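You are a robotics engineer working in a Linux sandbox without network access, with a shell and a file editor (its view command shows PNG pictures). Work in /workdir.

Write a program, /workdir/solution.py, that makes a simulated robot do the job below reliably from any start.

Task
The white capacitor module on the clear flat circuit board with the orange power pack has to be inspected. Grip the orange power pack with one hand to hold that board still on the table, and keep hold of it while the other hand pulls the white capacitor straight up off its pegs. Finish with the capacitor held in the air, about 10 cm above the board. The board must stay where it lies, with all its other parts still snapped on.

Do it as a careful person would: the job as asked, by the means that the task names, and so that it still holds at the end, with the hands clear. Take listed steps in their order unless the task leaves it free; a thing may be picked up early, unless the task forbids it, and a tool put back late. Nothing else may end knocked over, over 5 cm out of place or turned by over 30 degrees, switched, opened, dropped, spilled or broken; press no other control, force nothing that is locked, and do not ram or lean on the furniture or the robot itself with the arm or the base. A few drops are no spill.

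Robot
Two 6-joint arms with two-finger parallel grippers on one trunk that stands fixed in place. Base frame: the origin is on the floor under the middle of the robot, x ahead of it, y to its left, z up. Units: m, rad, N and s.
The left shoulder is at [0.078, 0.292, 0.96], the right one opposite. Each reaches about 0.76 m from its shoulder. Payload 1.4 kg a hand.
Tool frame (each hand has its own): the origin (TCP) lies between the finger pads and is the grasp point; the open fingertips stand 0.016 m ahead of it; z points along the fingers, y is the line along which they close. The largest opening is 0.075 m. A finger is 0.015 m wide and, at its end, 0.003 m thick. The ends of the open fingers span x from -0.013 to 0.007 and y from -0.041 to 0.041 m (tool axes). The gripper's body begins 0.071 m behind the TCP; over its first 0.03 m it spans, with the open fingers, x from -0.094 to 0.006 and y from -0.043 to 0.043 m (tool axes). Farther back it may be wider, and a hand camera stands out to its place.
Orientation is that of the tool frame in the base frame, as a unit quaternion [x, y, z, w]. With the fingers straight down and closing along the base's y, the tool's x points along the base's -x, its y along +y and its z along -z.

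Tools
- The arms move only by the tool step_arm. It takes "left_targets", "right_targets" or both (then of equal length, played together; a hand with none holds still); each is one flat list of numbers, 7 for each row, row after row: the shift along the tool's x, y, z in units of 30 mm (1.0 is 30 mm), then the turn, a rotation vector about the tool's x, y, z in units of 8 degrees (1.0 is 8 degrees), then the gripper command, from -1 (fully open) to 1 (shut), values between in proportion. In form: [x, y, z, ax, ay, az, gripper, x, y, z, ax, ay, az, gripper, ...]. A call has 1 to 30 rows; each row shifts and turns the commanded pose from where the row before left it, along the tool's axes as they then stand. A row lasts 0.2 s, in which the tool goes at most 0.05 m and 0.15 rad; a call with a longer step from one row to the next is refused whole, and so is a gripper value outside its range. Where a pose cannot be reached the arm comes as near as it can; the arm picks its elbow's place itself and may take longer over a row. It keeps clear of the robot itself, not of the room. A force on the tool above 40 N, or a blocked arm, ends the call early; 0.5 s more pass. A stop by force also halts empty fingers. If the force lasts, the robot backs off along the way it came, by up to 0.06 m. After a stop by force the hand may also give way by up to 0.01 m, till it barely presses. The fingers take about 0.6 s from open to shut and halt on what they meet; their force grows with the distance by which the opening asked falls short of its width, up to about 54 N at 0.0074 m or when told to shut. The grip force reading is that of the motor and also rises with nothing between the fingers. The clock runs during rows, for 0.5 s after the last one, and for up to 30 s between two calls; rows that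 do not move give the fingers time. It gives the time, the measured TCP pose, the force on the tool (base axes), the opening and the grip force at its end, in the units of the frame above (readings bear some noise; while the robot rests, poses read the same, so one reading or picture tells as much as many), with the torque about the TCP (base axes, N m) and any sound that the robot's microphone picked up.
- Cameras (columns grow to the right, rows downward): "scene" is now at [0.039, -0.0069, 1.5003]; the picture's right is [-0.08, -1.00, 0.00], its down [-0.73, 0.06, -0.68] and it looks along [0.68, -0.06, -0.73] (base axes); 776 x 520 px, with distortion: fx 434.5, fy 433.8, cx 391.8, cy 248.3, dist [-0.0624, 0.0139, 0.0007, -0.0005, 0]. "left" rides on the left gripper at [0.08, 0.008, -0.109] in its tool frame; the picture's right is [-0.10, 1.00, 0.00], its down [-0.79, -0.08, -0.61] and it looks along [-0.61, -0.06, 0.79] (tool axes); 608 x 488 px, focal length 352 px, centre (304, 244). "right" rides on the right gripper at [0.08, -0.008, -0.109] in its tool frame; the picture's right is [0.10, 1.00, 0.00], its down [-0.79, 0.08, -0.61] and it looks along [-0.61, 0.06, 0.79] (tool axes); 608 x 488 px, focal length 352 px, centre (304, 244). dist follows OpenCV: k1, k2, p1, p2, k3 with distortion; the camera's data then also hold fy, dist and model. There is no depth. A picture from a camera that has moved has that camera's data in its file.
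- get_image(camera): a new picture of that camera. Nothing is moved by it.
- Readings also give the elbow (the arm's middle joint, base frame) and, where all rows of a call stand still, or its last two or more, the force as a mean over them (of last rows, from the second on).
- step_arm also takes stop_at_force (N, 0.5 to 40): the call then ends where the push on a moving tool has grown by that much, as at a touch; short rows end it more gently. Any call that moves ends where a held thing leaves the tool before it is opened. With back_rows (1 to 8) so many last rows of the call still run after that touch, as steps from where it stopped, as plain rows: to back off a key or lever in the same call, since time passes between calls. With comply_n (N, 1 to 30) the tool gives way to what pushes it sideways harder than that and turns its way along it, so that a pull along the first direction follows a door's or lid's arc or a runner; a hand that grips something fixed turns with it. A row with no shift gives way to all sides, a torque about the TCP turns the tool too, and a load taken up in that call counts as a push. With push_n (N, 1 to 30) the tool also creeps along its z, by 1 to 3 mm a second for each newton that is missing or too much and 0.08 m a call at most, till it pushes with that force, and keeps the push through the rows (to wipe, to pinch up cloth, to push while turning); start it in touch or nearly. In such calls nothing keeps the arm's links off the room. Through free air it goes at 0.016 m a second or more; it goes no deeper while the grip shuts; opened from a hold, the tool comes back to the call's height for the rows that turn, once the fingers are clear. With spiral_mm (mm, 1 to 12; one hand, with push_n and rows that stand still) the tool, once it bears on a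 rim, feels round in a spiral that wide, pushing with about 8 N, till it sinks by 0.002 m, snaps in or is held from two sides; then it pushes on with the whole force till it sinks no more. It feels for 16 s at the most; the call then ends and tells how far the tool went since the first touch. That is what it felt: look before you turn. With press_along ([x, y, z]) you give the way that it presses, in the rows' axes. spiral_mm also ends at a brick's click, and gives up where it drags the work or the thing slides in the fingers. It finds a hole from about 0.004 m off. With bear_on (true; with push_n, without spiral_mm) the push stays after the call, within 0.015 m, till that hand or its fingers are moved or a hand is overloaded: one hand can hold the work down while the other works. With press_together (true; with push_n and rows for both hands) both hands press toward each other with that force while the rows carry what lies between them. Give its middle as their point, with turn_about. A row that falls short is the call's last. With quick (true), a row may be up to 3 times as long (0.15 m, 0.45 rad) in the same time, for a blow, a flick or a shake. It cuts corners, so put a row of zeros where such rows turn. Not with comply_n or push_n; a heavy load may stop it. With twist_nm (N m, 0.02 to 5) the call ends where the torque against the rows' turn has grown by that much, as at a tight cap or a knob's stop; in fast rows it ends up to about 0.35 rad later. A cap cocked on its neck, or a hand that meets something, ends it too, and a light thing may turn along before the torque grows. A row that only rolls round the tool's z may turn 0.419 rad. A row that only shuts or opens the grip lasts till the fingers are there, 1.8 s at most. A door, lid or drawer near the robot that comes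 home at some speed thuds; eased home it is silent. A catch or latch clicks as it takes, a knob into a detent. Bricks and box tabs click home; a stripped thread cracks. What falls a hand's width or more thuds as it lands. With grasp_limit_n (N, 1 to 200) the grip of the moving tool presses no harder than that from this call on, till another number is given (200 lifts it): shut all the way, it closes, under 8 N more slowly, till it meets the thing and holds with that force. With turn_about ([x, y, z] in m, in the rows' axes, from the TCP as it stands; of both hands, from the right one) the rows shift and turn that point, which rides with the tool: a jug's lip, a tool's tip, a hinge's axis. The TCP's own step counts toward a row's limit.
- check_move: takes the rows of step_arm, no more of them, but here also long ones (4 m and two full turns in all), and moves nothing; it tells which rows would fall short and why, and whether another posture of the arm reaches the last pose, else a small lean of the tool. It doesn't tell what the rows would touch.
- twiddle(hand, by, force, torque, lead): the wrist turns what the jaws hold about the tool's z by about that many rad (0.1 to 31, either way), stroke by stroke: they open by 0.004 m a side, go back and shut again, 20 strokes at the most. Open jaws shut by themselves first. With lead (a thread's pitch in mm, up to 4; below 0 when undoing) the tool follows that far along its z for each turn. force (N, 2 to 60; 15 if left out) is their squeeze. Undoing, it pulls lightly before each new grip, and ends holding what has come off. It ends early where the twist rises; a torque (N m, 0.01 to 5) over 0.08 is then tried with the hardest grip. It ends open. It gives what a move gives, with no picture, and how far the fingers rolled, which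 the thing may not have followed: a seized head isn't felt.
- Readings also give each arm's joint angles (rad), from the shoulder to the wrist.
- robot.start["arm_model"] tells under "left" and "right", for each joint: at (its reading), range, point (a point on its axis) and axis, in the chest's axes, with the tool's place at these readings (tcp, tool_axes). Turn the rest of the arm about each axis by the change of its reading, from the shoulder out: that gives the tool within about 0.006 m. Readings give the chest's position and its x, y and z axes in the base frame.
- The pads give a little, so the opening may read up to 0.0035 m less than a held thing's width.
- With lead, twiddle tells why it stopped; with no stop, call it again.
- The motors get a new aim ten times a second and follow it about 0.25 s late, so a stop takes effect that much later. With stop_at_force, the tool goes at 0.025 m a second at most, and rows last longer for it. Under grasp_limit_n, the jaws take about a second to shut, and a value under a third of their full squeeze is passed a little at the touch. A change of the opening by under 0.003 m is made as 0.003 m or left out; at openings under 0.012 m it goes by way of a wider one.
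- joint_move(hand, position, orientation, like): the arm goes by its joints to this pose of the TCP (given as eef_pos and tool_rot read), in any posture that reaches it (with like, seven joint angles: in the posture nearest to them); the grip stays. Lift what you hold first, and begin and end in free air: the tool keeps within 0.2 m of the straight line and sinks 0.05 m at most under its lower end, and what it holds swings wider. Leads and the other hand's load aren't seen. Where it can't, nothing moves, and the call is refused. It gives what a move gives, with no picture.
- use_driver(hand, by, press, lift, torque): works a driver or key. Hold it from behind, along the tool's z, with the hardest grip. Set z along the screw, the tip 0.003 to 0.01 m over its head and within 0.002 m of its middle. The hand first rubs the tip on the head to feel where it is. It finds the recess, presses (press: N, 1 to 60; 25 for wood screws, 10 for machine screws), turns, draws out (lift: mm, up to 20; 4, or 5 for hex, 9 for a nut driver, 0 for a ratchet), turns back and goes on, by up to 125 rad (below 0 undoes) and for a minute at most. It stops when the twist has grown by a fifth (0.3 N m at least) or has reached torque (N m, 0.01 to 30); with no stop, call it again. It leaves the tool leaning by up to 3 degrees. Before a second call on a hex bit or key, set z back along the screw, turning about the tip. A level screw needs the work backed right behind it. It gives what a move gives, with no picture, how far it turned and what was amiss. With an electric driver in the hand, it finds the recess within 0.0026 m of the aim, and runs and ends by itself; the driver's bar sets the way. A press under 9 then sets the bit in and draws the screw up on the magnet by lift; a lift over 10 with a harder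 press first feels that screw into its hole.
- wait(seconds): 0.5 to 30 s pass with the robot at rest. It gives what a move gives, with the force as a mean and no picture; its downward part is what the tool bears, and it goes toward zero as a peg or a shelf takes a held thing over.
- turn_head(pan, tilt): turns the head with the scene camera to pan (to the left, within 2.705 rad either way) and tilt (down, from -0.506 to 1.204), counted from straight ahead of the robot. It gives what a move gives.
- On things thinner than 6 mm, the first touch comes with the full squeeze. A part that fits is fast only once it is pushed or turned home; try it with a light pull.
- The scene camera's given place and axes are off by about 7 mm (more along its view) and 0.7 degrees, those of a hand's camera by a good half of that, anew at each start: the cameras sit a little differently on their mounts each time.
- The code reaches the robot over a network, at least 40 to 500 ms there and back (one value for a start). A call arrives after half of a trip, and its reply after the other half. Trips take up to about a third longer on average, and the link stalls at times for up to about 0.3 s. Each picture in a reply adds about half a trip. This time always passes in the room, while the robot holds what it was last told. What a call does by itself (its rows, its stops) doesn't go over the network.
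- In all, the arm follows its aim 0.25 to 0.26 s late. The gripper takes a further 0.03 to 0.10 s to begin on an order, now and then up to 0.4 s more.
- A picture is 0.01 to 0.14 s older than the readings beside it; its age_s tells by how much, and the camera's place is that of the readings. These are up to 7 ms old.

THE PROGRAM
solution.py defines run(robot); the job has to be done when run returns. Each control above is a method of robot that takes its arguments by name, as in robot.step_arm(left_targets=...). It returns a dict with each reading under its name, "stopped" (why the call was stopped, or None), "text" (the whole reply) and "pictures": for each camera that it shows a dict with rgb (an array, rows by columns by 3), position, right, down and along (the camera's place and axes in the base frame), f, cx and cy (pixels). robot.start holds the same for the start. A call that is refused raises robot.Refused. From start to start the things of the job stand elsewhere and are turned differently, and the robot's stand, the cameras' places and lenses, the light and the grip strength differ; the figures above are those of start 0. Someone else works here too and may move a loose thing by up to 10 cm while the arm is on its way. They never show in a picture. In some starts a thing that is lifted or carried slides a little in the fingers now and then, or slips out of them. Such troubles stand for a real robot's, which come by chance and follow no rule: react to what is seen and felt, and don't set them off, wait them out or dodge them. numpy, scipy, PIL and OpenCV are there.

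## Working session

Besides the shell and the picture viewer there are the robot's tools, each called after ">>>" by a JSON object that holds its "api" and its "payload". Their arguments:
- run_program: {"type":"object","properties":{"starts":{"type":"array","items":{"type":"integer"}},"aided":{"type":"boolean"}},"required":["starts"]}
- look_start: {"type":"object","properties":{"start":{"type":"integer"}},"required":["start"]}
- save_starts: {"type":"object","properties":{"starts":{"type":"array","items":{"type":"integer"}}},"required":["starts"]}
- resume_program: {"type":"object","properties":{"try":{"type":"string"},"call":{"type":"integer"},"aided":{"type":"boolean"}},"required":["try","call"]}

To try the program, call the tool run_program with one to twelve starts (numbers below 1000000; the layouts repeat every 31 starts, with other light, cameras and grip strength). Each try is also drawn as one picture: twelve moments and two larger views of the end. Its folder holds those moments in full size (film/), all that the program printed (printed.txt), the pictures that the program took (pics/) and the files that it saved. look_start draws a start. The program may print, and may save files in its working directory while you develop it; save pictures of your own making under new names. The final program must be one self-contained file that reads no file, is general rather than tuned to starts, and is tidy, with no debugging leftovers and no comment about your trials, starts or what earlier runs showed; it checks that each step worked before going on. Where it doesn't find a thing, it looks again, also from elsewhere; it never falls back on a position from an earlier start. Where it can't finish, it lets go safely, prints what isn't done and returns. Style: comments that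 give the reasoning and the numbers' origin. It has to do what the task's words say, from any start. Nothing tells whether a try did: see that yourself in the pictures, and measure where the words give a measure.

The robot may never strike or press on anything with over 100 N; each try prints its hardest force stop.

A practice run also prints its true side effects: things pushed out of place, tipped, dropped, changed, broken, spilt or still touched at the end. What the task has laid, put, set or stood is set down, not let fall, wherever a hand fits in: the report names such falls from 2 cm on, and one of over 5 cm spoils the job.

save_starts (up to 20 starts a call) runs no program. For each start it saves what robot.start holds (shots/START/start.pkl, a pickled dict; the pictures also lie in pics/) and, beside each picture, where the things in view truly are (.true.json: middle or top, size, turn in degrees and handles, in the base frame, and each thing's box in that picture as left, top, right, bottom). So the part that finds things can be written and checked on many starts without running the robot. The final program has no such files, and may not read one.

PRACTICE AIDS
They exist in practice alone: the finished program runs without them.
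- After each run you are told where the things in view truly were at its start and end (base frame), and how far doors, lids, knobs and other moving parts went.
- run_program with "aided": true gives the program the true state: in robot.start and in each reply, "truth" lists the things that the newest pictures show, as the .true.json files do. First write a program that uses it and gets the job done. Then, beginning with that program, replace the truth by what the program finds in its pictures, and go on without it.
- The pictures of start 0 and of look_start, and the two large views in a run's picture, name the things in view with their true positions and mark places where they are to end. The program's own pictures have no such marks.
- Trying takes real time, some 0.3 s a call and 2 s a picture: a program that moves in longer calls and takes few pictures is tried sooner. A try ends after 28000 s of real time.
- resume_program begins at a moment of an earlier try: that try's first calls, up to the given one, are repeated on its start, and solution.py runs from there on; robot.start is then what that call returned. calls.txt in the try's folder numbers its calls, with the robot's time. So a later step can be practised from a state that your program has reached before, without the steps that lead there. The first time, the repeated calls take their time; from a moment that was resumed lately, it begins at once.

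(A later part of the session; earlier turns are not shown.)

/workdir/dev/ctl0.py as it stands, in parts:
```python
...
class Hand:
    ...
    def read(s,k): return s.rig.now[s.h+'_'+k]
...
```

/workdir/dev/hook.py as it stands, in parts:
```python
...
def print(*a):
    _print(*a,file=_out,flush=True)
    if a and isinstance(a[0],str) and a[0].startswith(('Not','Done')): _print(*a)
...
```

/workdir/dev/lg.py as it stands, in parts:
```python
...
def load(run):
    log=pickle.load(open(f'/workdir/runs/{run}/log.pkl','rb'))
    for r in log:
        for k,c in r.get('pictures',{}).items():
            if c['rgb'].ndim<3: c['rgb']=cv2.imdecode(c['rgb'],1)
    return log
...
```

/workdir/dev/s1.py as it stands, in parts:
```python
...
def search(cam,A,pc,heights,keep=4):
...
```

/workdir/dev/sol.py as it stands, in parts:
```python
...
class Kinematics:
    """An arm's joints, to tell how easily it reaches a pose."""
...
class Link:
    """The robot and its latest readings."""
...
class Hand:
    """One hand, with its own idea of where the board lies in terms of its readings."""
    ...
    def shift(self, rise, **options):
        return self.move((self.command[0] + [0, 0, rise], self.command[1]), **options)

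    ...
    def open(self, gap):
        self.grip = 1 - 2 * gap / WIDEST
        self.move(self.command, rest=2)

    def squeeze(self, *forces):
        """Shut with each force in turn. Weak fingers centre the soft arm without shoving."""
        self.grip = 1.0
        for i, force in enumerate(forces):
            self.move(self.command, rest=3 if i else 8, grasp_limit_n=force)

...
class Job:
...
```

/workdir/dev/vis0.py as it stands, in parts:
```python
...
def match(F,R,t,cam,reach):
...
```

```bash
cd /workdir && for s in 42 51; do echo == $s; cut -c1-220 runs/015_start$s/trace.txt | head -50; done
```

```text
== 42
   lean right 20
   lean left 14
2 R tip [-122.  -211.4  122.4] lag [-1.4 -2.1  2.4] F [ 1.2 -1.1  0. ] gap 75.0 0.1  t 7.7
2 L tip [-45.5 208.8 121.1] lag [-4.6 -2.9  1.1] F [-5.5  0.8 -2.9] gap 75.0 0.0  t 7.7
   lean right 22
   lean left 20
5 R tip [-98.4 -88.8 103.1] lag [-0.4  0.   3.6] F [1.  0.  1.6] gap 75.0 0.1  t 10.2
5 L tip [-20.8  99.   94.7] lag [-2.1  0.4  3.7] F [-3.7  2.2 -1.7] gap 75.0 0.0  t 10.2
   6 R look True [(0, 0.0), (42, 0.89), (41, 0.87), (42, 0.89)] cal [  81.6   -7.5 -114.8] tip [-71.9 -97.6 109.3] o [540.  97. 799.] yaw 20.7 sag [-0.4 -2.1  0. ]
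   7 L look True [(28, 0.97)] cal [  71.8    7.4 -101.2] tip [ 3.1 91.2 97.2] o [545.1  98.  802.4] yaw 21.9 sag [ 0.4  2.6 -0. ]
   lean right 20
   lean left 14
8 R tip [-97.6 -91.8  92.2] lag [ 1.5 -2.2 -7.3] F [10.3  5.8  1.5] gap 75.0 0.0  t 13.4
8 L tip [-19.4  98.7  84.9] lag [-0.3  0.4 -6.1] F [ 4.7 -1.7 -0.3] gap 75.0 0.0  t 13.4
   9 R look True [(40, 0.85)] cal [  81.6   -7.5 -114.8] tip [-96.8 -92.9  91.5] o [539.   98.  799.6] yaw 20.6 sag [-0.6 -2.   0. ]
   10 L look True [(29, 0.88)] cal [  71.8    7.4 -101.2] tip [-20.1  97.6  85.1] o [545.4 100.  802.4] yaw 22.1 sag [ 0.1  2.7 -0. ]
   lean right 18
   lean left 14
11 R tip [-83.4 -89.3  58.4] lag [-0.4 -0.5  3.4] F [2.6 2.5 1.6] gap 75.0 0.0  t 16.1
   12 R look True [(33, 0.7)] cal [  81.6   -7.5 -114.8] tip [-84.3 -86.7  59.1] o [541.2  95.9 798.8] yaw 20.3 sag [-0.7 -1.9  0. ]
13 R tip [-84.4 -87.1  58.9] lag [-0.5 -0.6  3.2] F [-5.5 -3.9  0. ] gap 64.0 0.1  t 17.9
14 R tip [-80.1 -86.3  34.5] lag [1.1 2.9 7.7] F [-0.4 -0.1  1.4] gap 64.0 0.1  t 19.8
   15 R look True [(27, 0.57)] cal [  81.6   -7.5 -114.8] tip [-80.5 -85.5  34.6] o [541.6  95.5 798.8] yaw 20.4 sag [-0.8 -2.   0. ]
16 R tip [-82.9 -89.1  12.9] lag [1.2 2.9 6.1] F [2.8 3.8 2.3] gap 63.9 0.1  t 22.2
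17 R tip [-83.1 -89.2  13.1] lag [1.2 2.6 4.7] F [-4.  -2.3  0.6] gap 64.0 0.0  t 23.2
18 R tip [-84.4 -89.9  12.9] lag [0.3 1.6 4.5] F [0.4 1.1 0.3] gap 53.2 7.1  t 26.2
   !! 19 ['heard: pop, pop']
19 R tip [-84.  -89.7  15.7] lag [0.6 1.9 7.3] F [5.7 3.4 3.1] gap 51.9 9.4  t 27.6
20 R tip [-83.7 -89.4  15.1] lag [ 0.7  2.3 16.7] F [2.4 1.1 5.7] gap 51.9 9.5  t 29.3
   21 L look True [(29, 0.88)] cal [  71.8    7.4 -101.2] tip [-20.4  97.8  85.9] o [545.5 100.  802.2] yaw 22.1 sag [ 0.1  2.7 -0. ]
22 L tip [-4.7 96.7 60.3] lag [-0.3 -1.4  5.3] F [-0.1 -0.9  1.4] gap 75.0 0.0  t 31.5
   23 L look True [(19, 0.79)] cal [  71.8    7.4 -101.2] tip [-5.6 96.9 60.7] o [546.2 100.6 801.9] yaw 22.1 sag [ 0.2  2.5 -0. ]
24 L tip [-5.2 96.2 60.5] lag [-0.  -1.5  5.2] F [-0.1 -0.2  1. ] gap 36.0 0.0  t 33.2
25 L tip [-3.  96.3 32.6] lag [ 1.5 -2.8  7.8] F [-1.  -0.4  1.5] gap 36.0 0.0  t 35.4
   26 L look True [(13, 0.62)] cal [  71.8    7.4 -101.2] tip [-2.8 97.3 32.5] o [545.7 100.1 802.1] yaw 22.1 sag [-0.1  2.8 -0. ]
27 L tip [-3.1 98.2  5.8] lag [ 1.7 -1.7  7.6] F [ 0.9 -0.1  1.7] gap 36.0 0.1  t 37.9
28 L tip [-3.1 98.5  4.3] lag [ 1.6 -1.4 12.1] F [ 4.3 -1.8  5.7] gap 35.8 0.1  t 39.2
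29 L tip [-2.5 97.   4.5] lag [ 2.6 -2.5 12.3] F [-1.2  0.7  3.7] gap 22.1 6.1  t 42.4
30 L tip [-2.3 97.3  4.5] lag [ 2.7 -2.1 12.3] F [-0.3 -0.1  5.1] gap 21.5 16.9  t 43.8
31 L tip [-2.3 97.3  4.5] lag [ 2.7 -2.1 12.3] F [-0.4 -0.1  4.2] gap 21.1 57.6  t 45.1
   !! 32 ['heard: pop']
32 L tip [-1.  95.5 10.8] lag [-1.   0.9 -6. ] F [-0.8  0.1 -0.7] gap 21.1 57.1  t 47.2
33 L tip [-2.1 95.9 27.3] lag [-2.   0.9 -9.5] F [ 1.  -0.6 -3. ] gap 21.1 57.2  t 49.2
   34 L look True [(13, 0.68)] cal [  71.8    7.4 -101.2] tip [-1.8 97.4 25.6] o [545.5  98.8 803.5] yaw 22.1 sag [-0.4  2.9 -0. ]
35 L tip [ -2.6  96.8 105.7] lag [-2.5  0.6 -8.4] F [-1.2  0.1 -3.8] gap 21.1 57.2  t 51.9
   36 L look True [(25, 0.86)] cal [  71.8    7.4 -101.2] tip [ -2.5  97.3 105.8] o [545.1  98.8 803.4] yaw 21.9 sag [-0.1  2.6 -0. ]
37 R tip [-83.  -89.4  15.7] lag [1.3 2.4 7.3] F [-2.1 -1.6  2.3] gap 51.9 9.4  t 54.0
38 R tip [-83.9 -89.4  14.2] lag [0.6 2.2 5.8] F [-5.3 -2.6  0.5] gap 63.9 0.0  t 55.3
39 R tip [-84.3 -87.7  15. ] lag [-1.7 -0.7 -5. ] F [-1.9 -1.9 -1.7] gap 63.9 0.1  t 56.7
40 R tip [-85.2 -88.6  39.7] lag [ -2.   -1.8 -10.3] F [-1.   0.  -3.2] gap 63.9 0.1  t 58.7
== 51
   lean right 24
   lean left 14
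2 R tip [-120.5 -210.9  123.9] lag [-0.2 -1.1  3.9] F [-6.3 -3.2 -2.3] gap 74.9 0.1  t 8.2
2 L tip [-44.4 209.6 120.9] lag [-3.9 -1.9  0.9] F [-7.9  0.4 -2.2] gap 74.9 0.0  t 8.2
   lean right 26
   lean left 22
5 R tip [-98.5 -89.  103.9] lag [-0.6 -0.3  4.4] F [1.3 0.5 0.9] gap 74.9 0.0  t 12.0
5 L tip [-20.   99.   93.8] lag [-1.3  0.6  2.8] F [-6.   2.3 -0.4] gap 74.9 0.1  t 12.0
   6 R look True [(40, 0.85)] cal [  74.2   -6.4 -100.4] tip [-89.2 -84.5  99.9] o [589.4 102.2 799.9] yaw 21.1 sag [ 2.   0.9 -0. ]
   7 L look True [(25, 0.86)] cal [  72.4    9.  -105.3] tip [-12.1 102.6  93.2] o [592.6 102.2 796.3] yaw 20.5 sag [ 0.  -1.8  0. ]
   lean right 22
   lean left 24
8 R tip [-84.3 -87.8  59. ] lag [-1.7  0.5  4. ] F [1.  1.9 1.9] gap 74.9 0.0  t 16.3
   9 R look True [(33, 0.7)] cal [  74.2   -6.4 -100.4] tip [-85.8 -86.4  58.9] o [590.3 101.7 800.2] yaw 21.2 sag [ 1.7  0.8 -0. ]
10 R tip [-83.7 -86.8  59.8] lag [-0.5  1.   5.1] F [-2.3 -1.5  0.6] gap 64.0 0.1  t 18.9
11 R tip [-84.8 -88.6  23.5] lag [-2.1  1.  -1.4] F [-0.3  0.8 -0.8] gap 64.0 0.0  t 21.2
12 R tip [-85.6 -89.3  24.1] lag [-4.3 -0.1 -7.3] F [-4.5 -3.2 -2.3] gap 64.0 0.1  t 23.2
   13 R look True [(18, 0.39), (18, 0.39), (7, 0.15), (18, 0.39)] cal [  74.2   -6.4 -100.4] tip [-87.8 -87.7  24.5] o [592.3 101.2 800.1] yaw 21.2 sag [ 1.5  0.8 -0. ]
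14 R tip [-79.  -88.2  21.8] lag [-1.7  2.2  0.3] F [2.8 2.5 1. ] gap 64.0 0.1  t 27.4
15 R tip [-83.3 -89.9  14.9] lag [-1.6  1.3  0.7] F [-2.8 -1.2  0.3] gap 64.0 0.2  t 29.0
   !! 16 ['heard: pop, pop']
16 R tip [-83.1 -90.1  13.5] lag [-1.3  1.1 -0.7] F [ 0.9 -0.6 -0.7] gap 52.8 6.2  t 32.5
17 R tip [-82.7 -89.9  15.6] lag [-1.1  1.4  1.4] F [4.1 2.5 1.1] gap 51.8 9.6  t 34.2
18 R tip [-83. -90.  15.] lag [-1.3  1.2 10.8] F [2.  1.5 3.7] gap 51.8 9.3  t 36.4
   19 L look True [(26, 0.9)] cal [  72.4    9.  -105.3] tip [-11.6 101.9  93.4] o [593.3 102.2 796.5] yaw 20.6 sag [ 0.1 -1.9  0. ]
20 L tip [-2.3 97.  63. ] lag [ 1.7 -0.2  8. ] F [0.6 0.  2.2] gap 74.9 0.0  t 39.4
   21 L look True [(19, 0.86)] cal [  72.4    9.  -105.3] tip [-2.6 97.2 63.5] o [593.  101.9 796.2] yaw 20.6 sag [ 0.2 -2.   0. ]
22 L tip [-1.5 97.2 63.1] lag [ 2.  -0.1  7.8] F [0.2 0.1 1.8] gap 35.8 0.0  t 41.9
23 L tip [-3.5 97.4 30.5] lag [ 2.6 -0.5  8.3] F [-1.3  0.8  1.2] gap 35.8 0.1  t 44.3
   24 L look True [(15, 0.71)] cal [  72.4    9.  -105.3] tip [-3.6 98.1 30.8] o [592.9 101.4 796. ] yaw 20.6 sag [ 0.  -1.5  0. ]
25 L tip [-3.7 98.4  5.8] lag [2.6 0.  8.3] F [-0.9  0.1  1.4] gap 35.8 0.0  t 47.6
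26 L tip [-3.6 97.9  5. ] lag [ 2.8 -0.4 13.5] F [2.9 0.8 5.4] gap 35.8 0.1  t 49.3
27 L tip [-0.9 97.8  5.1] lag [ 5.2  0.4 13.6] F [-1.5  0.3  4.3] gap 22.1 4.1  t 52.8
28 L tip [-1.  97.6  5.1] lag [ 5.2  0.2 13.6] F [-0.7  0.   3.7] gap 21.4 16.1  t 54.4
29 L tip [-0.8 97.9  5.1] lag [ 5.3  0.5 13.6] F [-1.3  0.9  3.8] gap 21.1 53.5  t 56.1
   !! 30 ['heard: pop']
30 L tip [ 1.5 98.1  8.8] lag [-3.3  0.6 -9.9] F [ 0.5 -0.9 -2.4] gap 21.1 53.1  t 58.6
31 L tip [ 1.5 98.1 27.4] lag [ -3.3   0.5 -11.3] F [-4.9  0.8 -3.4] gap 21.1 53.2  t 60.9
   32 L look True [(14, 0.74)] cal [  72.4    9.  -105.3] tip [-1.8 97.9 26.9] o [595.2 102.1 797. ] yaw 20.5 sag [-0.3 -1.4  0. ]
33 L tip [  1.6  96.2 109.7] lag [-1.2 -0.6 -6.4] F [-3.5  0.8 -1.7] gap 21.1 53.1  t 64.5
34 L tip [  0.1  98.3 111.3] lag [-0.6  0.1 -0.2] F [-6.1  1.3 -2.1] gap 21.1 54.3  t 66.2
35 L tip [ -0.2  97.7 108.8] lag [-0.3 -0.1  1.6] F [ 2.7 -0.9  1.5] gap 21.1 53.4  t 68.0
   36 L look True [(22, 0.96)] cal [  72.4    9.  -105.3] tip [ -0.5  97.  109.7] o [595.  102.6 796.5] yaw 20.4 sag [ 0.  -1.8  0. ]
37 L tip [ -0.6  96.9 105.6] lag [-0.1 -1.3  2.3] F [-1.1 -0.4 -0.3] gap 21.1 53.4  t 70.4
38 R tip [-81.8 -90.7  16.1] lag [-0.1  1.   1.9] F [-6.3 -2.9 -1.3] gap 51.8 7.6  t 72.4
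39 R tip [-82.2 -89.5  16.5] lag [-0.9  1.9  2.3] F [-0.5  0.5  0. ] gap 63.7 0.0  t 75.0
40 R tip [-83.1 -88.6  13.4] lag [-0.3 -1.3 -5.4] F [6.1 3.3 0.6] gap 63.7 0.1  t 76.2
41 R tip [-83.5 -87.9  44. ] lag [-0.9 -0.8 -4.8] F [ 1.4  0.5 -0.9] gap 63.7 0.1  t 78.5
   lean right 26
42 R tip [-97.6 -88.2  92.8] lag [ 1.1  0.1 -7.2] F [ 4.5  2.7 -0.1] gap 63.7 0.0  t 80.7
```

```bash
cd /workdir && cut -c1-200 runs/015_start50/trace.txt | grep -v "^[0-9]* L\| L look" | head -48
```

```text
   lean right 20
   lean left 14
2 R tip [-121.2 -211.4  123.3] lag [-0.8 -1.7  3.3] F [-4.4 -2.1 -0.3] gap 75.0 0.2  t 6.8
   lean right 22
   lean left 18
5 R tip [-98.6 -87.9 105.9] lag [-1.1  0.7  6.4] F [-6.1 -4.8 -2. ] gap 75.0 0.1  t 9.2
   6 R look True [(42, 0.89)] cal [  80.4  -12.5 -114.5] tip [-82.  -99.6 109.9] o [544.5 100.6 802.8] yaw 17.2 sag [-2.9  0.3  0. ]
   lean right 14
   lean left 16
8 R tip [-82.6 -89.6  56.5] lag [ 0.4 -0.5  1.5] F [-4.4 -2.3 -0.5] gap 75.0 0.1  t 13.0
   9 R look True [(27, 0.57)] cal [  80.4  -12.5 -114.5] tip [-83.1 -88.2  57.7] o [545.9  99.5 802.1] yaw 16.7 sag [-2.9  0.6  0. ]
10 R tip [-83.3 -88.5  57.3] lag [ 0.  -0.3  1.6] F [-3.5 -1.9 -0.2] gap 63.9 0.1  t 14.9
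11 R tip [-83.9 -87.1  33.7] lag [-1.3  1.3  5.3] F [ 0.3 -0.1  1.3] gap 63.9 0.0  t 16.9
   12 R look True [(20, 0.43), (19, 0.41), (20, 0.43), (19, 0.41)] cal [  80.4  -12.5 -114.5] tip [-83.9 -86.5  33.8] o [546.1  99.7 802.2] yaw 16.8 sag [-2.8  0.7  0. ]
13 R tip [-81.4 -87.8  16.5] lag [0.  3.4 7.4] F [0.  0.5 1.2] gap 63.9 0.0  t 20.5
14 R tip [-82.4 -89.4  12.2] lag [0.7 3.2 5.1] F [0.9 2.  2.6] gap 63.9 0.0  t 21.6
15 R tip [-82.3 -89.3  12.6] lag [1.3 3.1 3.9] F [1.7 1.7 2.2] gap 63.9 0.1  t 22.6
16 R tip [-82.5 -88.9  12.6] lag [1.5 3.3 2.5] F [4.5 3.8 2.6] gap 63.9 0.0  t 23.6
17 R tip [-82.7 -89.   13. ] lag [1.6 3.3 1.6] F [4.1 3.7 1.4] gap 63.9 0.1  t 24.5
18 R tip [-86.  -90.2  14.2] lag [-1.   1.4  1.7] F [-10.1  -7.9  -0.8] gap 63.9 0.1  t 25.5
19 R tip [-82.4 -89.9  17.6] lag [0.6 1.4 4.9] F [-3.6 -1.8 -0.2] gap 63.9 0.0  t 26.7
20 R tip [-80.9 -89.1  17.4] lag [2.3 2.1 6.9] F [0.6 0.6 2. ] gap 63.9 0.1  t 27.9
21 R tip [-79.5 -88.   21.9] lag [-1.3 -0.7 -2.4] F [-1.8 -0.1 -1. ] gap 63.9 0.0  t 29.2
22 R tip [-77.9 -86.8  58.3] lag [-0.3  0.8  4. ] F [-11.7  -8.3  -2.8] gap 63.9 0.1  t 31.2
   lean right 18
23 R tip [-93.3 -86.9  92.5] lag [-0.1 -0.2 -7.5] F [7.8 4.8 3. ] gap 63.9 0.1  t 32.8
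   lean right 18
   lean left 16
24 R tip [-99.3 -88.9  92.7] lag [-1.  -0.2 -6.8] F [5.6 3.8 2. ] gap 63.9 0.0  t 34.0
   25 R look True [(39, 0.83)] cal [  80.4  -12.5 -114.5] tip [-97.9 -88.9  91.8] o [544.2 100.1 803.4] yaw 17.2 sag [-2.8  0.5  0. ]
   lean right 14
   lean left 16
27 R tip [-83.1 -86.   59.9] lag [-1.2  2.8  4.9] F [-7.2 -5.5 -0.6] gap 63.9 0.0  t 36.7
   28 R look True [(32, 0.68)] cal [  80.4  -12.5 -114.5] tip [-83.6 -84.   61.2] o [545.7  98.4 802.5] yaw 16.8 sag [-2.7  0.4  0. ]
29 R tip [-82.5 -89.8  31. ] lag [-0.7  2.6  6.3] F [0.2 0.6 1.8] gap 63.9 0.1  t 39.2
   30 R look True [(20, 0.43), (20, 0.43), (20, 0.43), (20, 0.43)] cal [  80.4  -12.5 -114.5] tip [-83.1 -89.5  31.4] o [546.1  98.9 802.1] yaw 16.8 sag [-2.9  0.7  0. ]
31 R tip [-81.7 -89.9  12.6] lag [0.7 2.7 4.4] F [4.6 2.9 1.4] gap 63.9 0.1  t 42.6
32 R tip [-81.8 -89.8  12.7] lag [2.  2.3 2.6] F [5.8 4.  3.1] gap 63.9 0.1  t 43.8
33 R tip [-82.  -90.2  12.5] lag [2.9 1.5 1.1] F [-4.7 -2.1  0.2] gap 63.9 0.1  t 44.8
34 R tip [-82.1 -88.6  13.4] lag [3.2 2.3 0.6] F [8.  5.  0.8] gap 63.9 0.0  t 45.8
35 R tip [-85.  -90.3  13.6] lag [1.1 0.  0.8] F [-6.1 -4.7  0.6] gap 53.1 6.1  t 48.9
   !! 36 ['heard: pop, pop']
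36 R tip [-84.9 -89.8  15.5] lag [1.1 0.5 2.7] F [1.  1.2 0.4] gap 51.9 10.0  t 50.3
37 R tip [-84.8 -89.9  14.8] lag [ 1.2  0.4 12. ] F [-0.1  0.2  4.2] gap 51.9 9.6  t 52.1
   !! 47 ['heard: pop']
55 R tip [-84.4 -89.4  16.3] lag [1.4 1.  3.5] F [-6.1 -4.2 -0.9] gap 51.9 9.0  t 78.0
56 R tip [-84.6 -89.1  15.6] lag [1.1 1.2 2.8] F [0.6 0.2 1.3] gap 63.6 0.0  t 79.4
57 R tip [-83.6 -88.7  15.3] lag [-0.3 -0.5 -3.1] F [8.3 6.  0.6] gap 63.9 0.0  t 80.3
```

```bash
cd /workdir && cat dev/lg.py; cat > dev/closing.py <<'E'
import sys,glob,re
for d in sorted(glob.glob(sys.argv[1])):
    L=open(d+'/trace.txt').read().split('\n')
    L2=[l for l in L if re.match(r'\d+ R ',l) or '!!' in l or 'lean right' in l]
    for i,l in enumerate(L2):
        m=re.search(r'gap ([\d.]+)',l)
        if m and float(m.group(1))<60:
            print('==',d,[x for x in L2[:i] if 'lean' in x][-1])
            j=i-1
            if '!!' in L2[j]: j-=1
            for x in L2[j:i+4]: print(x[:130])
            break
E
python3 dev/closing.py 'runs/015_*'
```

```text
import sys,pickle; sys.path.insert(0,'/workdir/dev')
import sol
from sol import *
np.set_printoptions(precision=1, suppress=True, linewidth=200)
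def load(run):
    log=pickle.load(open(f'/workdir/runs/{run}/log.pkl','rb'))
    for r in log:
        for k,c in r.get('pictures',{}).items():
            if c['rgb'].ndim<3: c['rgb']=cv2.imdecode(c['rgb'],1)
    return log
def looks(log):
    for i,r in enumerate(log):
        if 'state' in r:
            side=r['args']['camera']; s=r['state']; cam=r['pictures'][side]
            c0=log[0]['pictures'][side]; R0=Rotation.from_quat(log[0][side+'_tool_rot']).as_matrix(); nom=R0.T@(c0['position']-log[0][side+'_eef_pos'])
            Rm=np.c_[cam['right'],cam['down'],cam['along']]@s['axes'].T; p=cam['position']-Rm@nom; true=s['sag']@Rm
            last=[q for q in log[:i] if side+'_eef_pos' in q][-1]; s['creep']=p-last[side+'_eef_pos']
            yield i,side,cam,true@s['axes'],p+true@s['place'],s
== runs/015_start40    lean right 16
13 R tip [-83.8 -88.8  13.2] lag [-0.1  0.7  5.8] F [-5.3 -4.3  0.9] gap 64.0 0.2  t 20.2
14 R tip [-83.2 -89.2  13.1] lag [0.6 0.6 5.7] F [0.3 0.1 1.8] gap 53.4 6.0  t 23.3
15 R tip [-83.2 -89.4  13.1] lag [0.7 0.4 5.7] F [-0.1  0.3  2.4] gap 53.0 13.6  t 24.7
16 R tip [-83.4 -89.3  12.5] lag [ 0.5  0.4 15.1] F [5.6 4.5 9.2] gap 53.0 12.8  t 26.5
   !! 29 ['heard: pop']
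== runs/015_start41    lean right 14
15 R tip [-83.7 -88.9  13.1] lag [0.6 1.3 6.4] F [-5.8 -2.7  0.2] gap 64.0 0.1  t 29.2
16 R tip [-82.3 -89.8  13.5] lag [2.1 0.9 6.8] F [1.  0.6 1.8] gap 53.2 5.3  t 32.9
17 R tip [-82.3 -89.9  13.5] lag [2.1 0.9 6.8] F [1.9 1.1 2.2] gap 52.9 14.3  t 34.6
18 R tip [-82.1 -90.5  12.6] lag [ 2.5  0.3 15.9] F [-1.4 -0.3  5.4] gap 52.9 14.3  t 36.8
   !! 27 ['heard: pop']
== runs/015_start42    lean right 18
17 R tip [-83.1 -89.2  13.1] lag [1.2 2.6 4.7] F [-4.  -2.3  0.6] gap 64.0 0.0  t 23.2
18 R tip [-84.4 -89.9  12.9] lag [0.3 1.6 4.5] F [0.4 1.1 0.3] gap 53.2 7.1  t 26.2
   !! 19 ['heard: pop, pop']
19 R tip [-84.  -89.7  15.7] lag [0.6 1.9 7.3] F [5.7 3.4 3.1] gap 51.9 9.4  t 27.6
20 R tip [-83.7 -89.4  15.1] lag [ 0.7  2.3 16.7] F [2.4 1.1 5.7] gap 51.9 9.5  t 29.3
== runs/015_start43    lean right 14
13 R tip [-83.3 -88.7  14.8] lag [ 2.7 -1.4  6.9] F [ 0.6 -0.8  1.9] gap 63.9 0.1  t 22.2
14 R tip [-84.1 -88.6  13.1] lag [ 2.  -1.5  5.2] F [ 0.7 -0.3  2.5] gap 56.4 5.9  t 25.2
15 R tip [-84.1 -88.7  13.1] lag [ 2.  -1.6  5.2] F [ 0.7 -0.9  0.8] gap 56.1 13.9  t 26.7
16 R tip [-84.1 -88.8  12.6] lag [ 2.  -1.6 14.7] F [ 1.1 -0.6  5.5] gap 56.1 13.1  t 28.7
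   !! 25 ['heard: pop']
== runs/015_start44    lean right 14
13 R tip [-82.8 -89.4  14.5] lag [1.5 1.5 6.8] F [0.  1.1 3.1] gap 64.0 0.1  t 22.4
14 R tip [-82.9 -89.7  13.5] lag [1.5 1.2 5.8] F [1.9 0.8 1.8] gap 53.1 6.7  t 25.8
15 R tip [-82.8 -90.   13.6] lag [1.7 1.  5.9] F [3.9 1.3 3.2] gap 53.0 11.2  t 27.3
16 R tip [-82.5 -89.9  13.1] lag [ 1.9  1.1 15.4] F [5.4 3.3 7.1] gap 53.0 10.8  t 29.2
   !! 25 ['heard: pop']
== runs/015_start45    lean right 14
15 R tip [-81.1 -88.7  13.6] lag [ 3.7 -0.3  6.5] F [ 0.  -0.7  2. ] gap 64.0 0.1  t 21.3
16 R tip [-81.1 -89.1  12.9] lag [ 3.8 -0.7  5.8] F [-3.9 -1.6  1.6] gap 56.4 5.6  t 24.1
   !! 17 ['heard: pop, pop', 'stopped in row 2 (right hand): the held thing left the tool; the commanded pose is now the measured 
17 R tip [-80.4 -90.5  14.8] lag [0. 0. 0.] F [ 0.9 -0.1 -0.1] gap 52.3 9.5 STOP t 25.4
18 R tip [-80.5 -89.8  13.9] lag [-0.3  0.6  9.1] F [2.6 1.5 5. ] gap 52.3 9.3  t 27.2
== runs/015_start46    lean right 14
15 R tip [-82.1 -88.5  14.5] lag [1.7 1.6 7.8] F [0.4 0.2 1.7] gap 64.0 0.1  t 21.6
16 R tip [-82.7 -88.9  13.5] lag [1.4 1.1 6.8] F [-4.7 -1.5  0.4] gap 53.2 5.8  t 24.6
17 R tip [-82.7 -88.9  13.5] lag [1.4 1.  6.8] F [2.2 1.2 2.9] gap 52.9 13.7  t 26.0
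18 R tip [-82.6 -88.7  13. ] lag [ 1.4  1.2 16.3] F [5.2 2.1 6.3] gap 52.9 13.2  t 27.7
   !! 27 ['heard: pop']
== runs/015_start47    lean right 14
13 R tip [-82.9 -89.5  13.2] lag [1.3 0.2 6.8] F [-0.3 -0.5  1.1] gap 64.1 0.0  t 25.4
14 R tip [-83.5 -89.8  12.7] lag [ 1.  -0.2  6.3] F [-1.3 -1.   1.5] gap 56.3 5.7  t 28.7
15 R tip [-83.5 -89.6  12.7] lag [0.9 0.  6.3] F [-0.7  0.1  1.2] gap 56.0 10.1  t 30.5
16 R tip [-83.  -90.2  12.1] lag [ 1.5 -0.5 15.7] F [3.3 2.9 5.6] gap 56.0 9.7  t 32.5
   !! 25 ['heard: pop']
== runs/015_start48    lean right 14
13 R tip [-82.2 -89.7  14.4] lag [2.2 0.3 7.8] F [-0.6 -0.7  1.3] gap 64.0 0.2  t 25.0
14 R tip [-82.6 -90.9  13.8] lag [ 2.3 -0.9  7.2] F [-4.7 -1.   1.3] gap 52.9 9.4  t 28.5
15 R tip [-82.5 -90.9  13.8] lag [ 2.4 -0.9  7.2] F [-3.8 -2.3  0.6] gap 52.9 9.3  t 30.2
16 R tip [-82.5 -89.7  13.2] lag [ 2.   0.2 16.6] F [0.3 1.  5.3] gap 52.9 9.2  t 32.3
   !! 29 ['heard: pop']
== runs/015_start49    lean right 14
14 R tip [-82.4 -89.2  13.6] lag [2.  2.5 7.1] F [0.6 1.5 2.8] gap 64.0 0.0  t 22.4
15 R tip [-82.4 -89.2  13.6] lag [2.  2.5 7.1] F [-0.8  0.1  1.8] gap 56.3 5.7  t 25.4
16 R tip [-82.2 -89.4  13.6] lag [2.2 2.4 7.1] F [-1.6 -0.2  2.4] gap 56.0 13.4  t 26.9
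17 R tip [-82.2 -89.3  13.2] lag [ 2.2  2.5 16.7] F [-0.3 -0.4  6.5] gap 56.0 13.1  t 28.8
   !! 26 ['heard: pop']
== runs/015_start50    lean right 14
34 R tip [-82.1 -88.6  13.4] lag [3.2 2.3 0.6] F [8.  5.  0.8] gap 63.9 0.0  t 45.8
35 R tip [-85.  -90.3  13.6] lag [1.1 0.  0.8] F [-6.1 -4.7  0.6] gap 53.1 6.1  t 48.9
   !! 36 ['heard: pop, pop']
36 R tip [-84.9 -89.8  15.5] lag [1.1 0.5 2.7] F [1.  1.2 0.4] gap 51.9 10.0  t 50.3
37 R tip [-84.8 -89.9  14.8] lag [ 1.2  0.4 12. ] F [-0.1  0.2  4.2] gap 51.9 9.6  t 52.1
== runs/015_start51    lean right 22
15 R tip [-83.3 -89.9  14.9] lag [-1.6  1.3  0.7] F [-2.8 -1.2  0.3] gap 64.0 0.2  t 29.0
   !! 16 ['heard: pop, pop']
16 R tip [-83.1 -90.1  13.5] lag [-1.3  1.1 -0.7] F [ 0.9 -0.6 -0.7] gap 52.8 6.2  t 32.5
17 R tip [-82.7 -89.9  15.6] lag [-1.1  1.4  1.4] F [4.1 2.5 1.1] gap 51.8 9.6  t 34.2
18 R tip [-83. -90.  15.] lag [-1.3  1.2 10.8] F [2.  1.5 3.7] gap 51.8 9.3  t 36.4
   !! 30 ['heard: pop']
```

```bash
cd /workdir && cat > dev/mkres.py <<'E'
"""usage: mkres.py RUN CALL BODYFILE -> solution.py that resumes with the state of that moment"""
import sys,pickle,base64
sys.path.insert(0,'/workdir/dev')
import numpy as np
run,call,body=sys.argv[1],int(sys.argv[2]),open(sys.argv[3]).read()
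log=pickle.load(open(f'/workdir/runs/{run}/log.pkl','rb'))
import re
trace=open(f'/workdir/runs/{run}/trace.txt').read().split('\n')
st={'start':{k:log[0][k] for k in ('arm_model','chest axes','chest position')}}
for side in('left','right'):
    d={}
    for r in log[:call+1]:
        if 'cmd_'+side in r: d['command']=r['cmd_'+side]
        if r.get('name')=='step_arm' and side+'_targets' in r['args']: d['grip']=r['args'][side+'_targets'][-1]
        if 'state' in r and r['args']['camera']==side:
            s=r['state']; d.update(origin=s['origin'],yaw=s['yaw'],sag=s['sag'],camera_place=s['place'],camera_axes=s['axes'])
    for l in trace:
        m=re.match(r'(\d+) [LR] ',l)
        if m and int(m.group(1))>call: break
        m=re.match(r'\s+lean '+side+r' (\d+)',l)
        if m: d['lean']=int(m.group(1))
    from scipy.spatial.transform import Rotation
    c0=log[0]['pictures'][side]; R0=Rotation.from_quat(log[0][side+'_tool_rot']).as_matrix()
    d['given_place']=R0.T@(c0['position']-log[0][side+'_eef_pos'])
    st[side]=d
src=open('/workdir/dev/sol.py').read()+open('/workdir/dev/hook.py').read()
src+=f'''
import base64 as _b
_ST=_pk.loads(_b.b64decode({base64.b64encode(pickle.dumps(st))!r}))
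def _job(robot):
    job=Job.__new__(Job); job.link=Link(robot); hs=[]
    for side in('right','left'):
        h=Hand.__new__(Hand); h.link,h.side=job.link,side; h.arm=Kinematics(_ST['start'],side); h.__dict__.update(_ST[side]); hs.append(h)
    job.holder,job.puller=job.hands=tuple(hs)
    if hasattr(job,'begin'): job.begin()
    return job
{body}
def _run(robot): exp(_job(robot))
'''
open('/workdir/solution.py','w').write(src)
E
cat > dev/e1.py <<'E'
def exp(job):
    h=job.holder
    h.shift(-0.012,step=0.002)
    h.squeeze(5,12,20,30,40,200)
E
python3 dev/mkres.py 015_start51 15 dev/e1.py; head -20 runs/015_start51/calls.txt | cut -c1-150
```

```text
1 0.4 s get_image
2 8.2 s step_arm
3 8.6 s get_image
4 9.1 s get_image
5 12.0 s step_arm
6 12.3 s get_image
7 13.2 s get_image
8 16.3 s step_arm
9 16.7 s get_image
10 18.9 s step_arm
11 21.2 s step_arm
12 23.2 s step_arm
13 23.6 s get_image
14 27.4 s step_arm
15 29.0 s step_arm
16 32.5 s step_arm
17 34.2 s step_arm
18 36.4 s step_arm
19 37.0 s get_image
20 39.4 s step_arm
```

>>> {"api": "resume_program", "payload": {"try": "015_start51", "call": 15, "aided": true}}

```text
start 51: the program ran to its end; ended at 44 s after 7 calls; force stops 0; side effects: power pack is still touched; picture: runs/016_start51/film.png
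truly, at the start (base frame, m): power pack middle [0.558, -0.016, 0.816], turned 20.0 degrees; capacitor module middle [0.556, 0.192, 0.81], turned 20.0 degrees; tapped resistor middle [0.559, 0.104, 0.81], turned 20.0 degrees; upper medium link middle [0.602, 0.149, 0.817], turned 20.0 degrees; short link middle [0.606, 0.18, 0.81], turned 20.0 degrees; short link middle [0.573, 0.064, 0.817], turned 20.0 degrees; short link middle [0.598, 0.118, 0.81], turned 20.0 degrees; jack plug middle [0.541, 0.0, 0.835], turned 20.0 degrees; circuit board middle [0.59, 0.1, 0.804], turned 20.0 degrees; lower medium link middle [0.578, 0.051, 0.81], turned 20.0 degrees; lead middle [0.538, -0.035, 0.843]; short link middle [0.574, 0.02, 0.81], turned 20.0 degrees; tapped resistor middle [0.638, 0.132, 0.81], turned 20.0 degrees; short link middle [0.652, 0.093, 0.817], turned 20.0 degrees; tapped resistor middle [0.64, 0.044, 0.81], turned 20.0 degrees; main switch middle [0.604, -0.029, 0.824], slid to 0.0 (shut 0.0, open 0.006)
truly, at the end (base frame, m): power pack middle [0.559, -0.017, 0.818], turned 20.0 degrees; capacitor module middle [0.557, 0.192, 0.81], turned 20.0 degrees; jack plug middle [0.541, -0.001, 0.837], turned 20.0 degrees; lead middle [0.538, -0.036, 0.844]; short link middle [0.575, 0.02, 0.81], turned 20.0 degrees; slide switch module middle [0.608, -0.028, 0.818], turned 20.0 degrees; lower medium link middle [0.578, 0.051, 0.81], turned 20.0 degrees; short link middle [0.574, 0.064, 0.817], turned 20.0 degrees; short link middle [0.645, 0.031, 0.817], turned 20.0 degrees; tapped resistor middle [0.641, 0.044, 0.81], turned 20.0 degrees; fuse module middle [0.66, -0.009, 0.81], turned 20.0 degrees; upper medium link middle [0.602, 0.149, 0.817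], turned 20.0 degrees; short link middle [0.606, 0.18, 0.81], turned 20.0 degrees; tapped resistor middle [0.559, 0.103, 0.81], turned 20.0 degrees; circuit board middle [0.59, 0.1, 0.804], turned 20.0 degrees; short link middle [0.599, 0.118, 0.81], turned 20.0 degrees
truly, parts that move: main switch slides from 0 (shut) to 6 (open) mm: 0 at the start, 0 to 0 on the way, 0 at the end
```

```bash
cd /workdir && cut -c1-200 runs/016_start51/trace.txt
```

```text
1 R tip [-82.1 -90.4  12.1] lag [-0.4  1.2  9.9] F [5.4 4.  3.3] gap 64.0 0.0  t 31.3
       [('capac', [0.556, 0.192, 0.81], 20.0, 0), ('circu', [0.59, 0.1, 0.804], 20.0, 0), ('power', [0.558, -0.016, 0.816], 20.0, 0)]
2 R tip [-80.7 -90.4  12.4] lag [ 0.7  1.5 10.2] F [4.2 2.6 3.4] gap 53.4 4.8  t 34.8
       [('capac', [0.557, 0.192, 0.81], 20.0, 0), ('circu', [0.59, 0.1, 0.804], 20.0, 0), ('power', [0.559, -0.016, 0.816], 20.0, 0)]
3 R tip [-80.5 -90.3  12.4] lag [ 0.9  1.7 10.2] F [-2.6 -1.7  2.3] gap 52.8 9.3  t 36.5
       [('capac', [0.557, 0.192, 0.81], 20.0, 0), ('circu', [0.59, 0.1, 0.804], 20.0, 0), ('power', [0.559, -0.016, 0.816], 20.0, 0)]
4 R tip [-80.5 -90.5  12.4] lag [ 0.9  1.5 10.2] F [-2.6 -0.5  2. ] gap 52.5 19.8  t 38.3
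       [('capac', [0.557, 0.192, 0.81], 20.0, 0), ('circu', [0.59, 0.1, 0.804], 20.0, 0), ('power', [0.559, -0.016, 0.816], 20.0, 0)]
5 R tip [-80.5 -90.5  12.4] lag [ 0.9  1.5 10.2] F [-0.6 -0.7  1.4] gap 52.5 27.0  t 40.0
       [('capac', [0.557, 0.192, 0.81], 20.0, 0), ('circu', [0.59, 0.1, 0.804], 20.0, 0), ('power', [0.559, -0.016, 0.816], 20.0, 0)]
6 R tip [-80.5 -90.5  12.4] lag [ 0.9  1.5 10.2] F [-0.6  0.2  2.2] gap 52.5 32.3  t 41.6
       [('capac', [0.557, 0.192, 0.81], 20.0, 0), ('circu', [0.59, 0.1, 0.804], 20.0, 0), ('power', [0.559, -0.016, 0.816], 20.0, 0)]
   !! 7 ['heard: pop, pop']
7 R tip [-79.9 -90.3  14.3] lag [ 1.4  1.9 12.1] F [-1.7 -0.3  3.3] gap 51.5 50.3  t 43.4
       [('capac', [0.557, 0.192, 0.81], 20.0, 0), ('circu', [0.59, 0.1, 0.804], 20.0, 0), ('power', [0.559, -0.017, 0.818], 20.0, 2)]
```

```bash
cd /workdir && python3 dev/mkres.py 015_start45 15 dev/e1.py
```

```text
(no output)
```

>>> {"api": "resume_program", "payload": {"try": "015_start45", "call": 15}}

```text
start 45: the program ran to its end; ended at 33 s after 7 calls; force stops 0; side effects: power pack is still touched; picture: runs/017_start45/film.png
truly, at the start (base frame, m): power pack middle [0.508, -0.116, 0.816], turned 20.0 degrees; capacitor module middle [0.506, 0.092, 0.81], turned 20.0 degrees; tapped resistor middle [0.509, 0.004, 0.81], turned 20.0 degrees; upper medium link middle [0.552, 0.049, 0.817], turned 20.0 degrees; short link middle [0.556, 0.08, 0.81], turned 20.0 degrees; short link middle [0.523, -0.036, 0.817], turned 20.0 degrees; short link middle [0.548, 0.018, 0.81], turned 20.0 degrees; circuit board middle [0.54, 0.0, 0.804], turned 20.0 degrees; jack plug middle [0.491, -0.1, 0.835], turned 20.0 degrees; lower medium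 link middle [0.528, -0.049, 0.81], turned 20.0 degrees; tapped resistor middle [0.588, 0.032, 0.81], turned 20.0 degrees; short link middle [0.524, -0.08, 0.81], turned 20.0 degrees; lead middle [0.488, -0.135, 0.843]; short link middle [0.602, -0.007, 0.817], turned 20.0 degrees; tapped resistor middle [0.59, -0.056, 0.81], turned 20.0 degrees; short link middle [0.595, -0.069, 0.817], turned 20.0 degrees
truly, at the end (base frame, m): power pack middle [0.509, -0.116, 0.816], turned 20.0 degrees; capacitor module middle [0.507, 0.092, 0.81], turned 20.0 degrees; jack plug middle [0.491, -0.1, 0.835], turned 20.0 degrees; lead middle [0.488, -0.135, 0.843]; short link middle [0.525, -0.08, 0.81], turned 20.0 degrees; slide switch module middle [0.557, -0.128, 0.817], turned 20.0 degrees; lower medium link middle [0.528, -0.049, 0.81], turned 20.0 degrees; short link middle [0.524, -0.036, 0.817], turned 20.0 degrees; short link middle [0.595, -0.069, 0.817], turned 20.0 degrees; tapped resistor middle [0.591, -0.056, 0.81], turned 20.0 degrees; fuse module middle [0.61, -0.109, 0.81], turned 20.0 degrees; tapped resistor middle [0.509, 0.003, 0.81], turned 20.0 degrees; upper medium link middle [0.552, 0.049, 0.817], turned 20.0 degrees; short link middle [0.556, 0.08, 0.81], turned 20.0 degrees; circuit board middle [0.54, 0.0, 0.804], turned 20.0 degrees; short link middle [0.549, 0.018, 0.81], turned 20.0 degrees
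```

```bash
cd /workdir && cut -c1-200 runs/017_start45/trace.txt; python3 dev/mkres.py 015_start42 17 dev/e1.py
```

```text
1 R tip [-80.9 -89.2  11.8] lag [ 4.  -0.7 16.7] F [3.3 1.5 7.7] gap 64.0 0.1  t 23.3
2 R tip [-80.  -89.7  12.2] lag [ 4.9 -0.9 17.1] F [3.3 1.2 6.9] gap 56.6 3.9  t 26.1
3 R tip [-80.1 -89.2  12.2] lag [ 4.7 -0.4 17.1] F [2.  1.2 6.4] gap 56.0 11.9  t 27.5
4 R tip [-80.2 -89.5  12.1] lag [ 4.7 -0.7 17. ] F [-2.8 -1.9  5. ] gap 55.8 19.9  t 28.9
5 R tip [-80.1 -89.5  12.1] lag [ 4.8 -0.7 17. ] F [-2.2 -1.7  4.5] gap 55.5 30.3  t 30.3
6 R tip [-80.1 -89.5  12.1] lag [ 4.8 -0.7 17. ] F [-3.7 -1.2  5.3] gap 55.5 30.1  t 31.7
7 R tip [-80.1 -89.5  12.1] lag [ 4.8 -0.7 17. ] F [-2.8 -1.   5.4] gap 55.3 50.2  t 33.1
```

>>> {"api": "resume_program", "payload": {"try": "015_start42", "call": 17}}

```text
start 42: the program ran to its end; ended at 35 s after 7 calls; force stops 0; side effects: power pack is still touched; picture: runs/018_start42/film.png
truly, at the start (base frame, m): power pack middle [0.508, -0.016, 0.816], turned 20.0 degrees; capacitor module middle [0.506, 0.192, 0.81], turned 20.0 degrees; tapped resistor middle [0.509, 0.104, 0.81], turned 20.0 degrees; upper medium link middle [0.552, 0.149, 0.817], turned 20.0 degrees; short link middle [0.556, 0.18, 0.81], turned 20.0 degrees; short link middle [0.548, 0.118, 0.81], turned 20.0 degrees; short link middle [0.523, 0.064, 0.817], turned 20.0 degrees; circuit board middle [0.54, 0.1, 0.804], turned 20.0 degrees; jack plug middle [0.491, 0.0, 0.835], turned 20.0 degrees; lower medium link middle [0.528, 0.051, 0.81], turned 20.0 degrees; tapped resistor middle [0.588, 0.132, 0.81], turned 20.0 degrees; short link middle [0.524, 0.02, 0.81], turned 20.0 degrees; lead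 middle [0.488, -0.035, 0.843]; short link middle [0.602, 0.093, 0.817], turned 20.0 degrees; tapped resistor middle [0.59, 0.044, 0.81], turned 20.0 degrees; short link middle [0.595, 0.031, 0.817], turned 20.0 degrees
truly, at the end (base frame, m): power pack middle [0.509, -0.016, 0.818], turned 20.0 degrees; capacitor module middle [0.507, 0.192, 0.81], turned 20.0 degrees; jack plug middle [0.491, -0.001, 0.838], turned 20.0 degrees; lead middle [0.488, -0.036, 0.844]; short link middle [0.525, 0.02, 0.81], turned 20.0 degrees; slide switch module middle [0.557, -0.028, 0.818], turned 20.0 degrees; lower medium link middle [0.528, 0.051, 0.81], turned 20.0 degrees; short link middle [0.523, 0.064, 0.817], turned 20.0 degrees; short link middle [0.595, 0.031, 0.817], turned 20.0 degrees; upper medium link middle [0.552, 0.149, 0.817], turned 20.0 degrees; tapped resistor middle [0.59, 0.044, 0.81], turned 20.0 degrees; short link middle [0.556, 0.18, 0.81], turned 20.0 degrees; fuse module middle [0.61, -0.009, 0.81], turned 20.0 degrees; tapped resistor middle [0.509, 0.104, 0.81], turned 20.0 degrees; circuit board middle [0.54, 0.1, 0.804], turned 20.0 degrees; short link middle [0.549, 0.118, 0.81], turned 20.0 degrees
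```

```bash
cd /workdir && cut -c1-200 runs/018_start42/trace.txt; python3 dev/mkres.py 015_start50 34 dev/e1.py
```

```text
1 R tip [-83.3 -89.   12.3] lag [ 0.9  2.7 15.9] F [3.1 2.2 5.5] gap 64.0 0.0  t 25.2
2 R tip [-81.9 -89.5  12.5] lag [ 2.3  2.7 16.1] F [-3.  -1.2  4.4] gap 53.2 7.3  t 28.4
3 R tip [-81.8 -89.6  12.5] lag [ 2.4  2.7 16.1] F [-3.2 -1.7  2.9] gap 53.2 7.6  t 29.7
4 R tip [-81.9 -89.   12.5] lag [ 2.1  3.2 16.1] F [2.7 1.4 6.7] gap 52.8 16.1  t 31.1
5 R tip [-81.7 -89.2  12.5] lag [ 2.4  3.1 16.1] F [-5.4 -3.2  3.3] gap 52.5 27.2  t 32.5
6 R tip [-81.9 -89.2  12.6] lag [ 2.2  3.1 16.2] F [3.  2.2 5.9] gap 52.4 34.2  t 33.9
   !! 7 ['heard: pop, pop']
7 R tip [-81.  -89.1  15.1] lag [ 3.   3.4 18.7] F [-2.1 -0.3  5. ] gap 50.8 50.1  t 35.2
```

>>> {"api": "resume_program", "payload": {"try": "015_start50", "call": 34}}

```text
start 50: the program ran to its end; ended at 58 s after 7 calls; force stops 0; side effects: power pack is still touched; picture: runs/019_start50/film.png
truly, at the start (base frame, m): power pack middle [0.508, -0.016, 0.816], turned 20.0 degrees; capacitor module middle [0.506, 0.192, 0.81], turned 20.0 degrees; tapped resistor middle [0.509, 0.104, 0.81], turned 20.0 degrees; upper medium link middle [0.552, 0.149, 0.817], turned 20.0 degrees; short link middle [0.556, 0.18, 0.81], turned 20.0 degrees; short link middle [0.523, 0.064, 0.817], turned 20.0 degrees; short link middle [0.548, 0.118, 0.81], turned 20.0 degrees; circuit board middle [0.54, 0.1, 0.804], turned 20.0 degrees; jack plug middle [0.491, 0.0, 0.835], turned 20.0 degrees; lower medium link middle [0.528, 0.051, 0.81], turned 20.0 degrees; tapped resistor middle [0.588, 0.132, 0.81], turned 20.0 degrees; short link middle [0.524, 0.02, 0.81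], turned 20.0 degrees; lead middle [0.488, -0.035, 0.843]; short link middle [0.602, 0.093, 0.817], turned 20.0 degrees; tapped resistor middle [0.59, 0.044, 0.81], turned 20.0 degrees; short link middle [0.595, 0.031, 0.817], turned 20.0 degrees
truly, at the end (base frame, m): power pack middle [0.509, -0.017, 0.818], turned 20.0 degrees; capacitor module middle [0.506, 0.192, 0.81], turned 20.0 degrees; jack plug middle [0.491, -0.001, 0.838], turned 20.0 degrees; lead middle [0.488, -0.037, 0.844]; short link middle [0.524, 0.019, 0.81], turned 20.0 degrees; slide switch module middle [0.557, -0.029, 0.818], turned 20.0 degrees; lower medium link middle [0.528, 0.051, 0.81], turned 20.0 degrees; short link middle [0.523, 0.064, 0.817], turned 20.0 degrees; short link middle [0.595, 0.03, 0.817], turned 20.0 degrees; upper medium link middle [0.552, 0.149, 0.817], turned 20.0 degrees; tapped resistor middle [0.59, 0.043, 0.81], turned 20.0 degrees; short link middle [0.555, 0.18, 0.81], turned 20.0 degrees; fuse module middle [0.609, -0.009, 0.81], turned 20.0 degrees; tapped resistor middle [0.509, 0.103, 0.81], turned 20.0 degrees; circuit board middle [0.54, 0.1, 0.804], turned 20.0 degrees; short link middle [0.548, 0.118, 0.81], turned 20.0 degrees
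truly, parts that move: main switch slides from 0 (shut) to 6 (open) mm: 0 at the start, 0 to 0 on the way, 0 at the end
```

```bash
cd /workdir && cut -c1-200 runs/019_start50/trace.txt
```

```text
1 R tip [-81.8 -88.8  12.2] lag [ 3.5  2.2 11.4] F [7.3 4.7 4. ] gap 63.9 0.1  t 47.7
2 R tip [-81.3 -89.   12.5] lag [ 4.   2.2 11.7] F [-0.4 -0.6  2.5] gap 53.1 4.1  t 50.9
3 R tip [-81.2 -89.   12.5] lag [ 4.1  2.2 11.7] F [0.2 0.9 3.2] gap 52.5 13.3  t 52.3
4 R tip [-81.  -89.5  12.7] lag [ 4.4  1.8 11.9] F [4.9 3.6 3.6] gap 52.5 16.2  t 53.7
5 R tip [-81.2 -89.   12.5] lag [ 4.1  2.2 11.7] F [0.3 0.  3.4] gap 52.2 31.7  t 55.0
6 R tip [-81.2 -89.   12.5] lag [ 4.1  2.2 11.7] F [0.5 1.  2.7] gap 52.2 31.5  t 56.4
   !! 7 ['heard: pop, pop']
7 R tip [-81.  -88.9  15.3] lag [ 4.2  2.4 14.5] F [-1.3 -1.4  3.7] gap 50.7 46.3  t 57.8
```

```bash
cd /workdir && cat dev/mont.py; ls runs/015_start43/pics | head -30; for s in 40 41 43 44 45 46 47 48 49 50; do grep -A1 "heard: pop'" runs/015_start$s/trace.txt | cut -c1-130 | tail -1; done
```

```text
import sys,cv2,numpy as np
out,cols,scale=sys.argv[1],int(sys.argv[2]),float(sys.argv[3])
ims=[]
for f in sys.argv[4:]:
    im=cv2.imread(f); im=cv2.resize(im,(int(608*scale),int(488*scale)),interpolation=cv2.INTER_AREA if scale<1 else cv2.INTER_CUBIC)
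    cv2.putText(im,f.replace('runs/','').replace('pics/','')[-34:],(3,14),0,0.45,(0,255,255),1); ims.append(im)
while len(ims)%cols: ims.append(ims[0]*0)
cv2.imwrite(out,np.vstack([np.hstack(ims[i:i+cols]) for i in range(0,len(ims),cols)]))
000_left.json
000_left.png
000_right.json
000_right.png
000_scene.json
000_scene.png
001_scene.json
001_scene.png
004_right.json
004_right.png
005_left.json
005_left.png
007_right.json
007_right.png
008_left.json
008_left.png
011_right.json
011_right.png
014_right.json
014_right.png
021_left.json
021_left.png
023_left.json
023_left.png
027_left.json
027_left.png
038_left.json
038_left.png
041_left.json
041_left.png
29 L tip [-1.8 96.7 26.2] lag [-2.8  0.5 -9.4] F [-0.3  0.6 -4. ] gap 21.1 48.2  t 47.3
27 L tip [-2.1 98.4  5.5] lag [ 2.2 -2.4 11.8] F [-2.9  0.2  3.4] gap 21.9 7.2  t 53.8
25 L tip [-3.6 98.3  5. ] lag [ 1.8 -1.3 12.4] F [-2.3  1.   2.6] gap 21.9 8.7  t 44.3
25 L tip [-3.  97.6  5.2] lag [ 2.1 -1.  12.2] F [-4.5  2.7  2.8] gap 22.1 6.2  t 44.5
27 L tip [-0.7 96.7  5.3] lag [ 5.5 -1.9 15.6] F [-0.8  0.4  4.9] gap 22.0 8.7  t 41.0
27 L tip [-1.9 97.1  5. ] lag [ 2.3 -2.1 11.8] F [0.1 0.4 4.2] gap 21.9 7.0  t 41.2
25 L tip [-2.2 98.1  4.6] lag [ 2.8 -0.6 12. ] F [-1.4  0.   2.8] gap 22.0 8.0  t 49.5
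29 L tip [ 0.3 97.1  9.4] lag [-2.7  1.4 -6.9] F [ 4.2 -1.8 -1.1] gap 21.0 58.4  t 55.6
26 L tip [-2.9 98.   5.5] lag [ 2.8  0.6 12.1] F [1.8 0.1 4.4] gap 22.0 9.4  t 43.0
47 L tip [-2.4 97.5  5.3] lag [ 2.9  0.2 11.2] F [ 3.2 -1.4  4.5] gap 22.2 4.3  t 66.4
```

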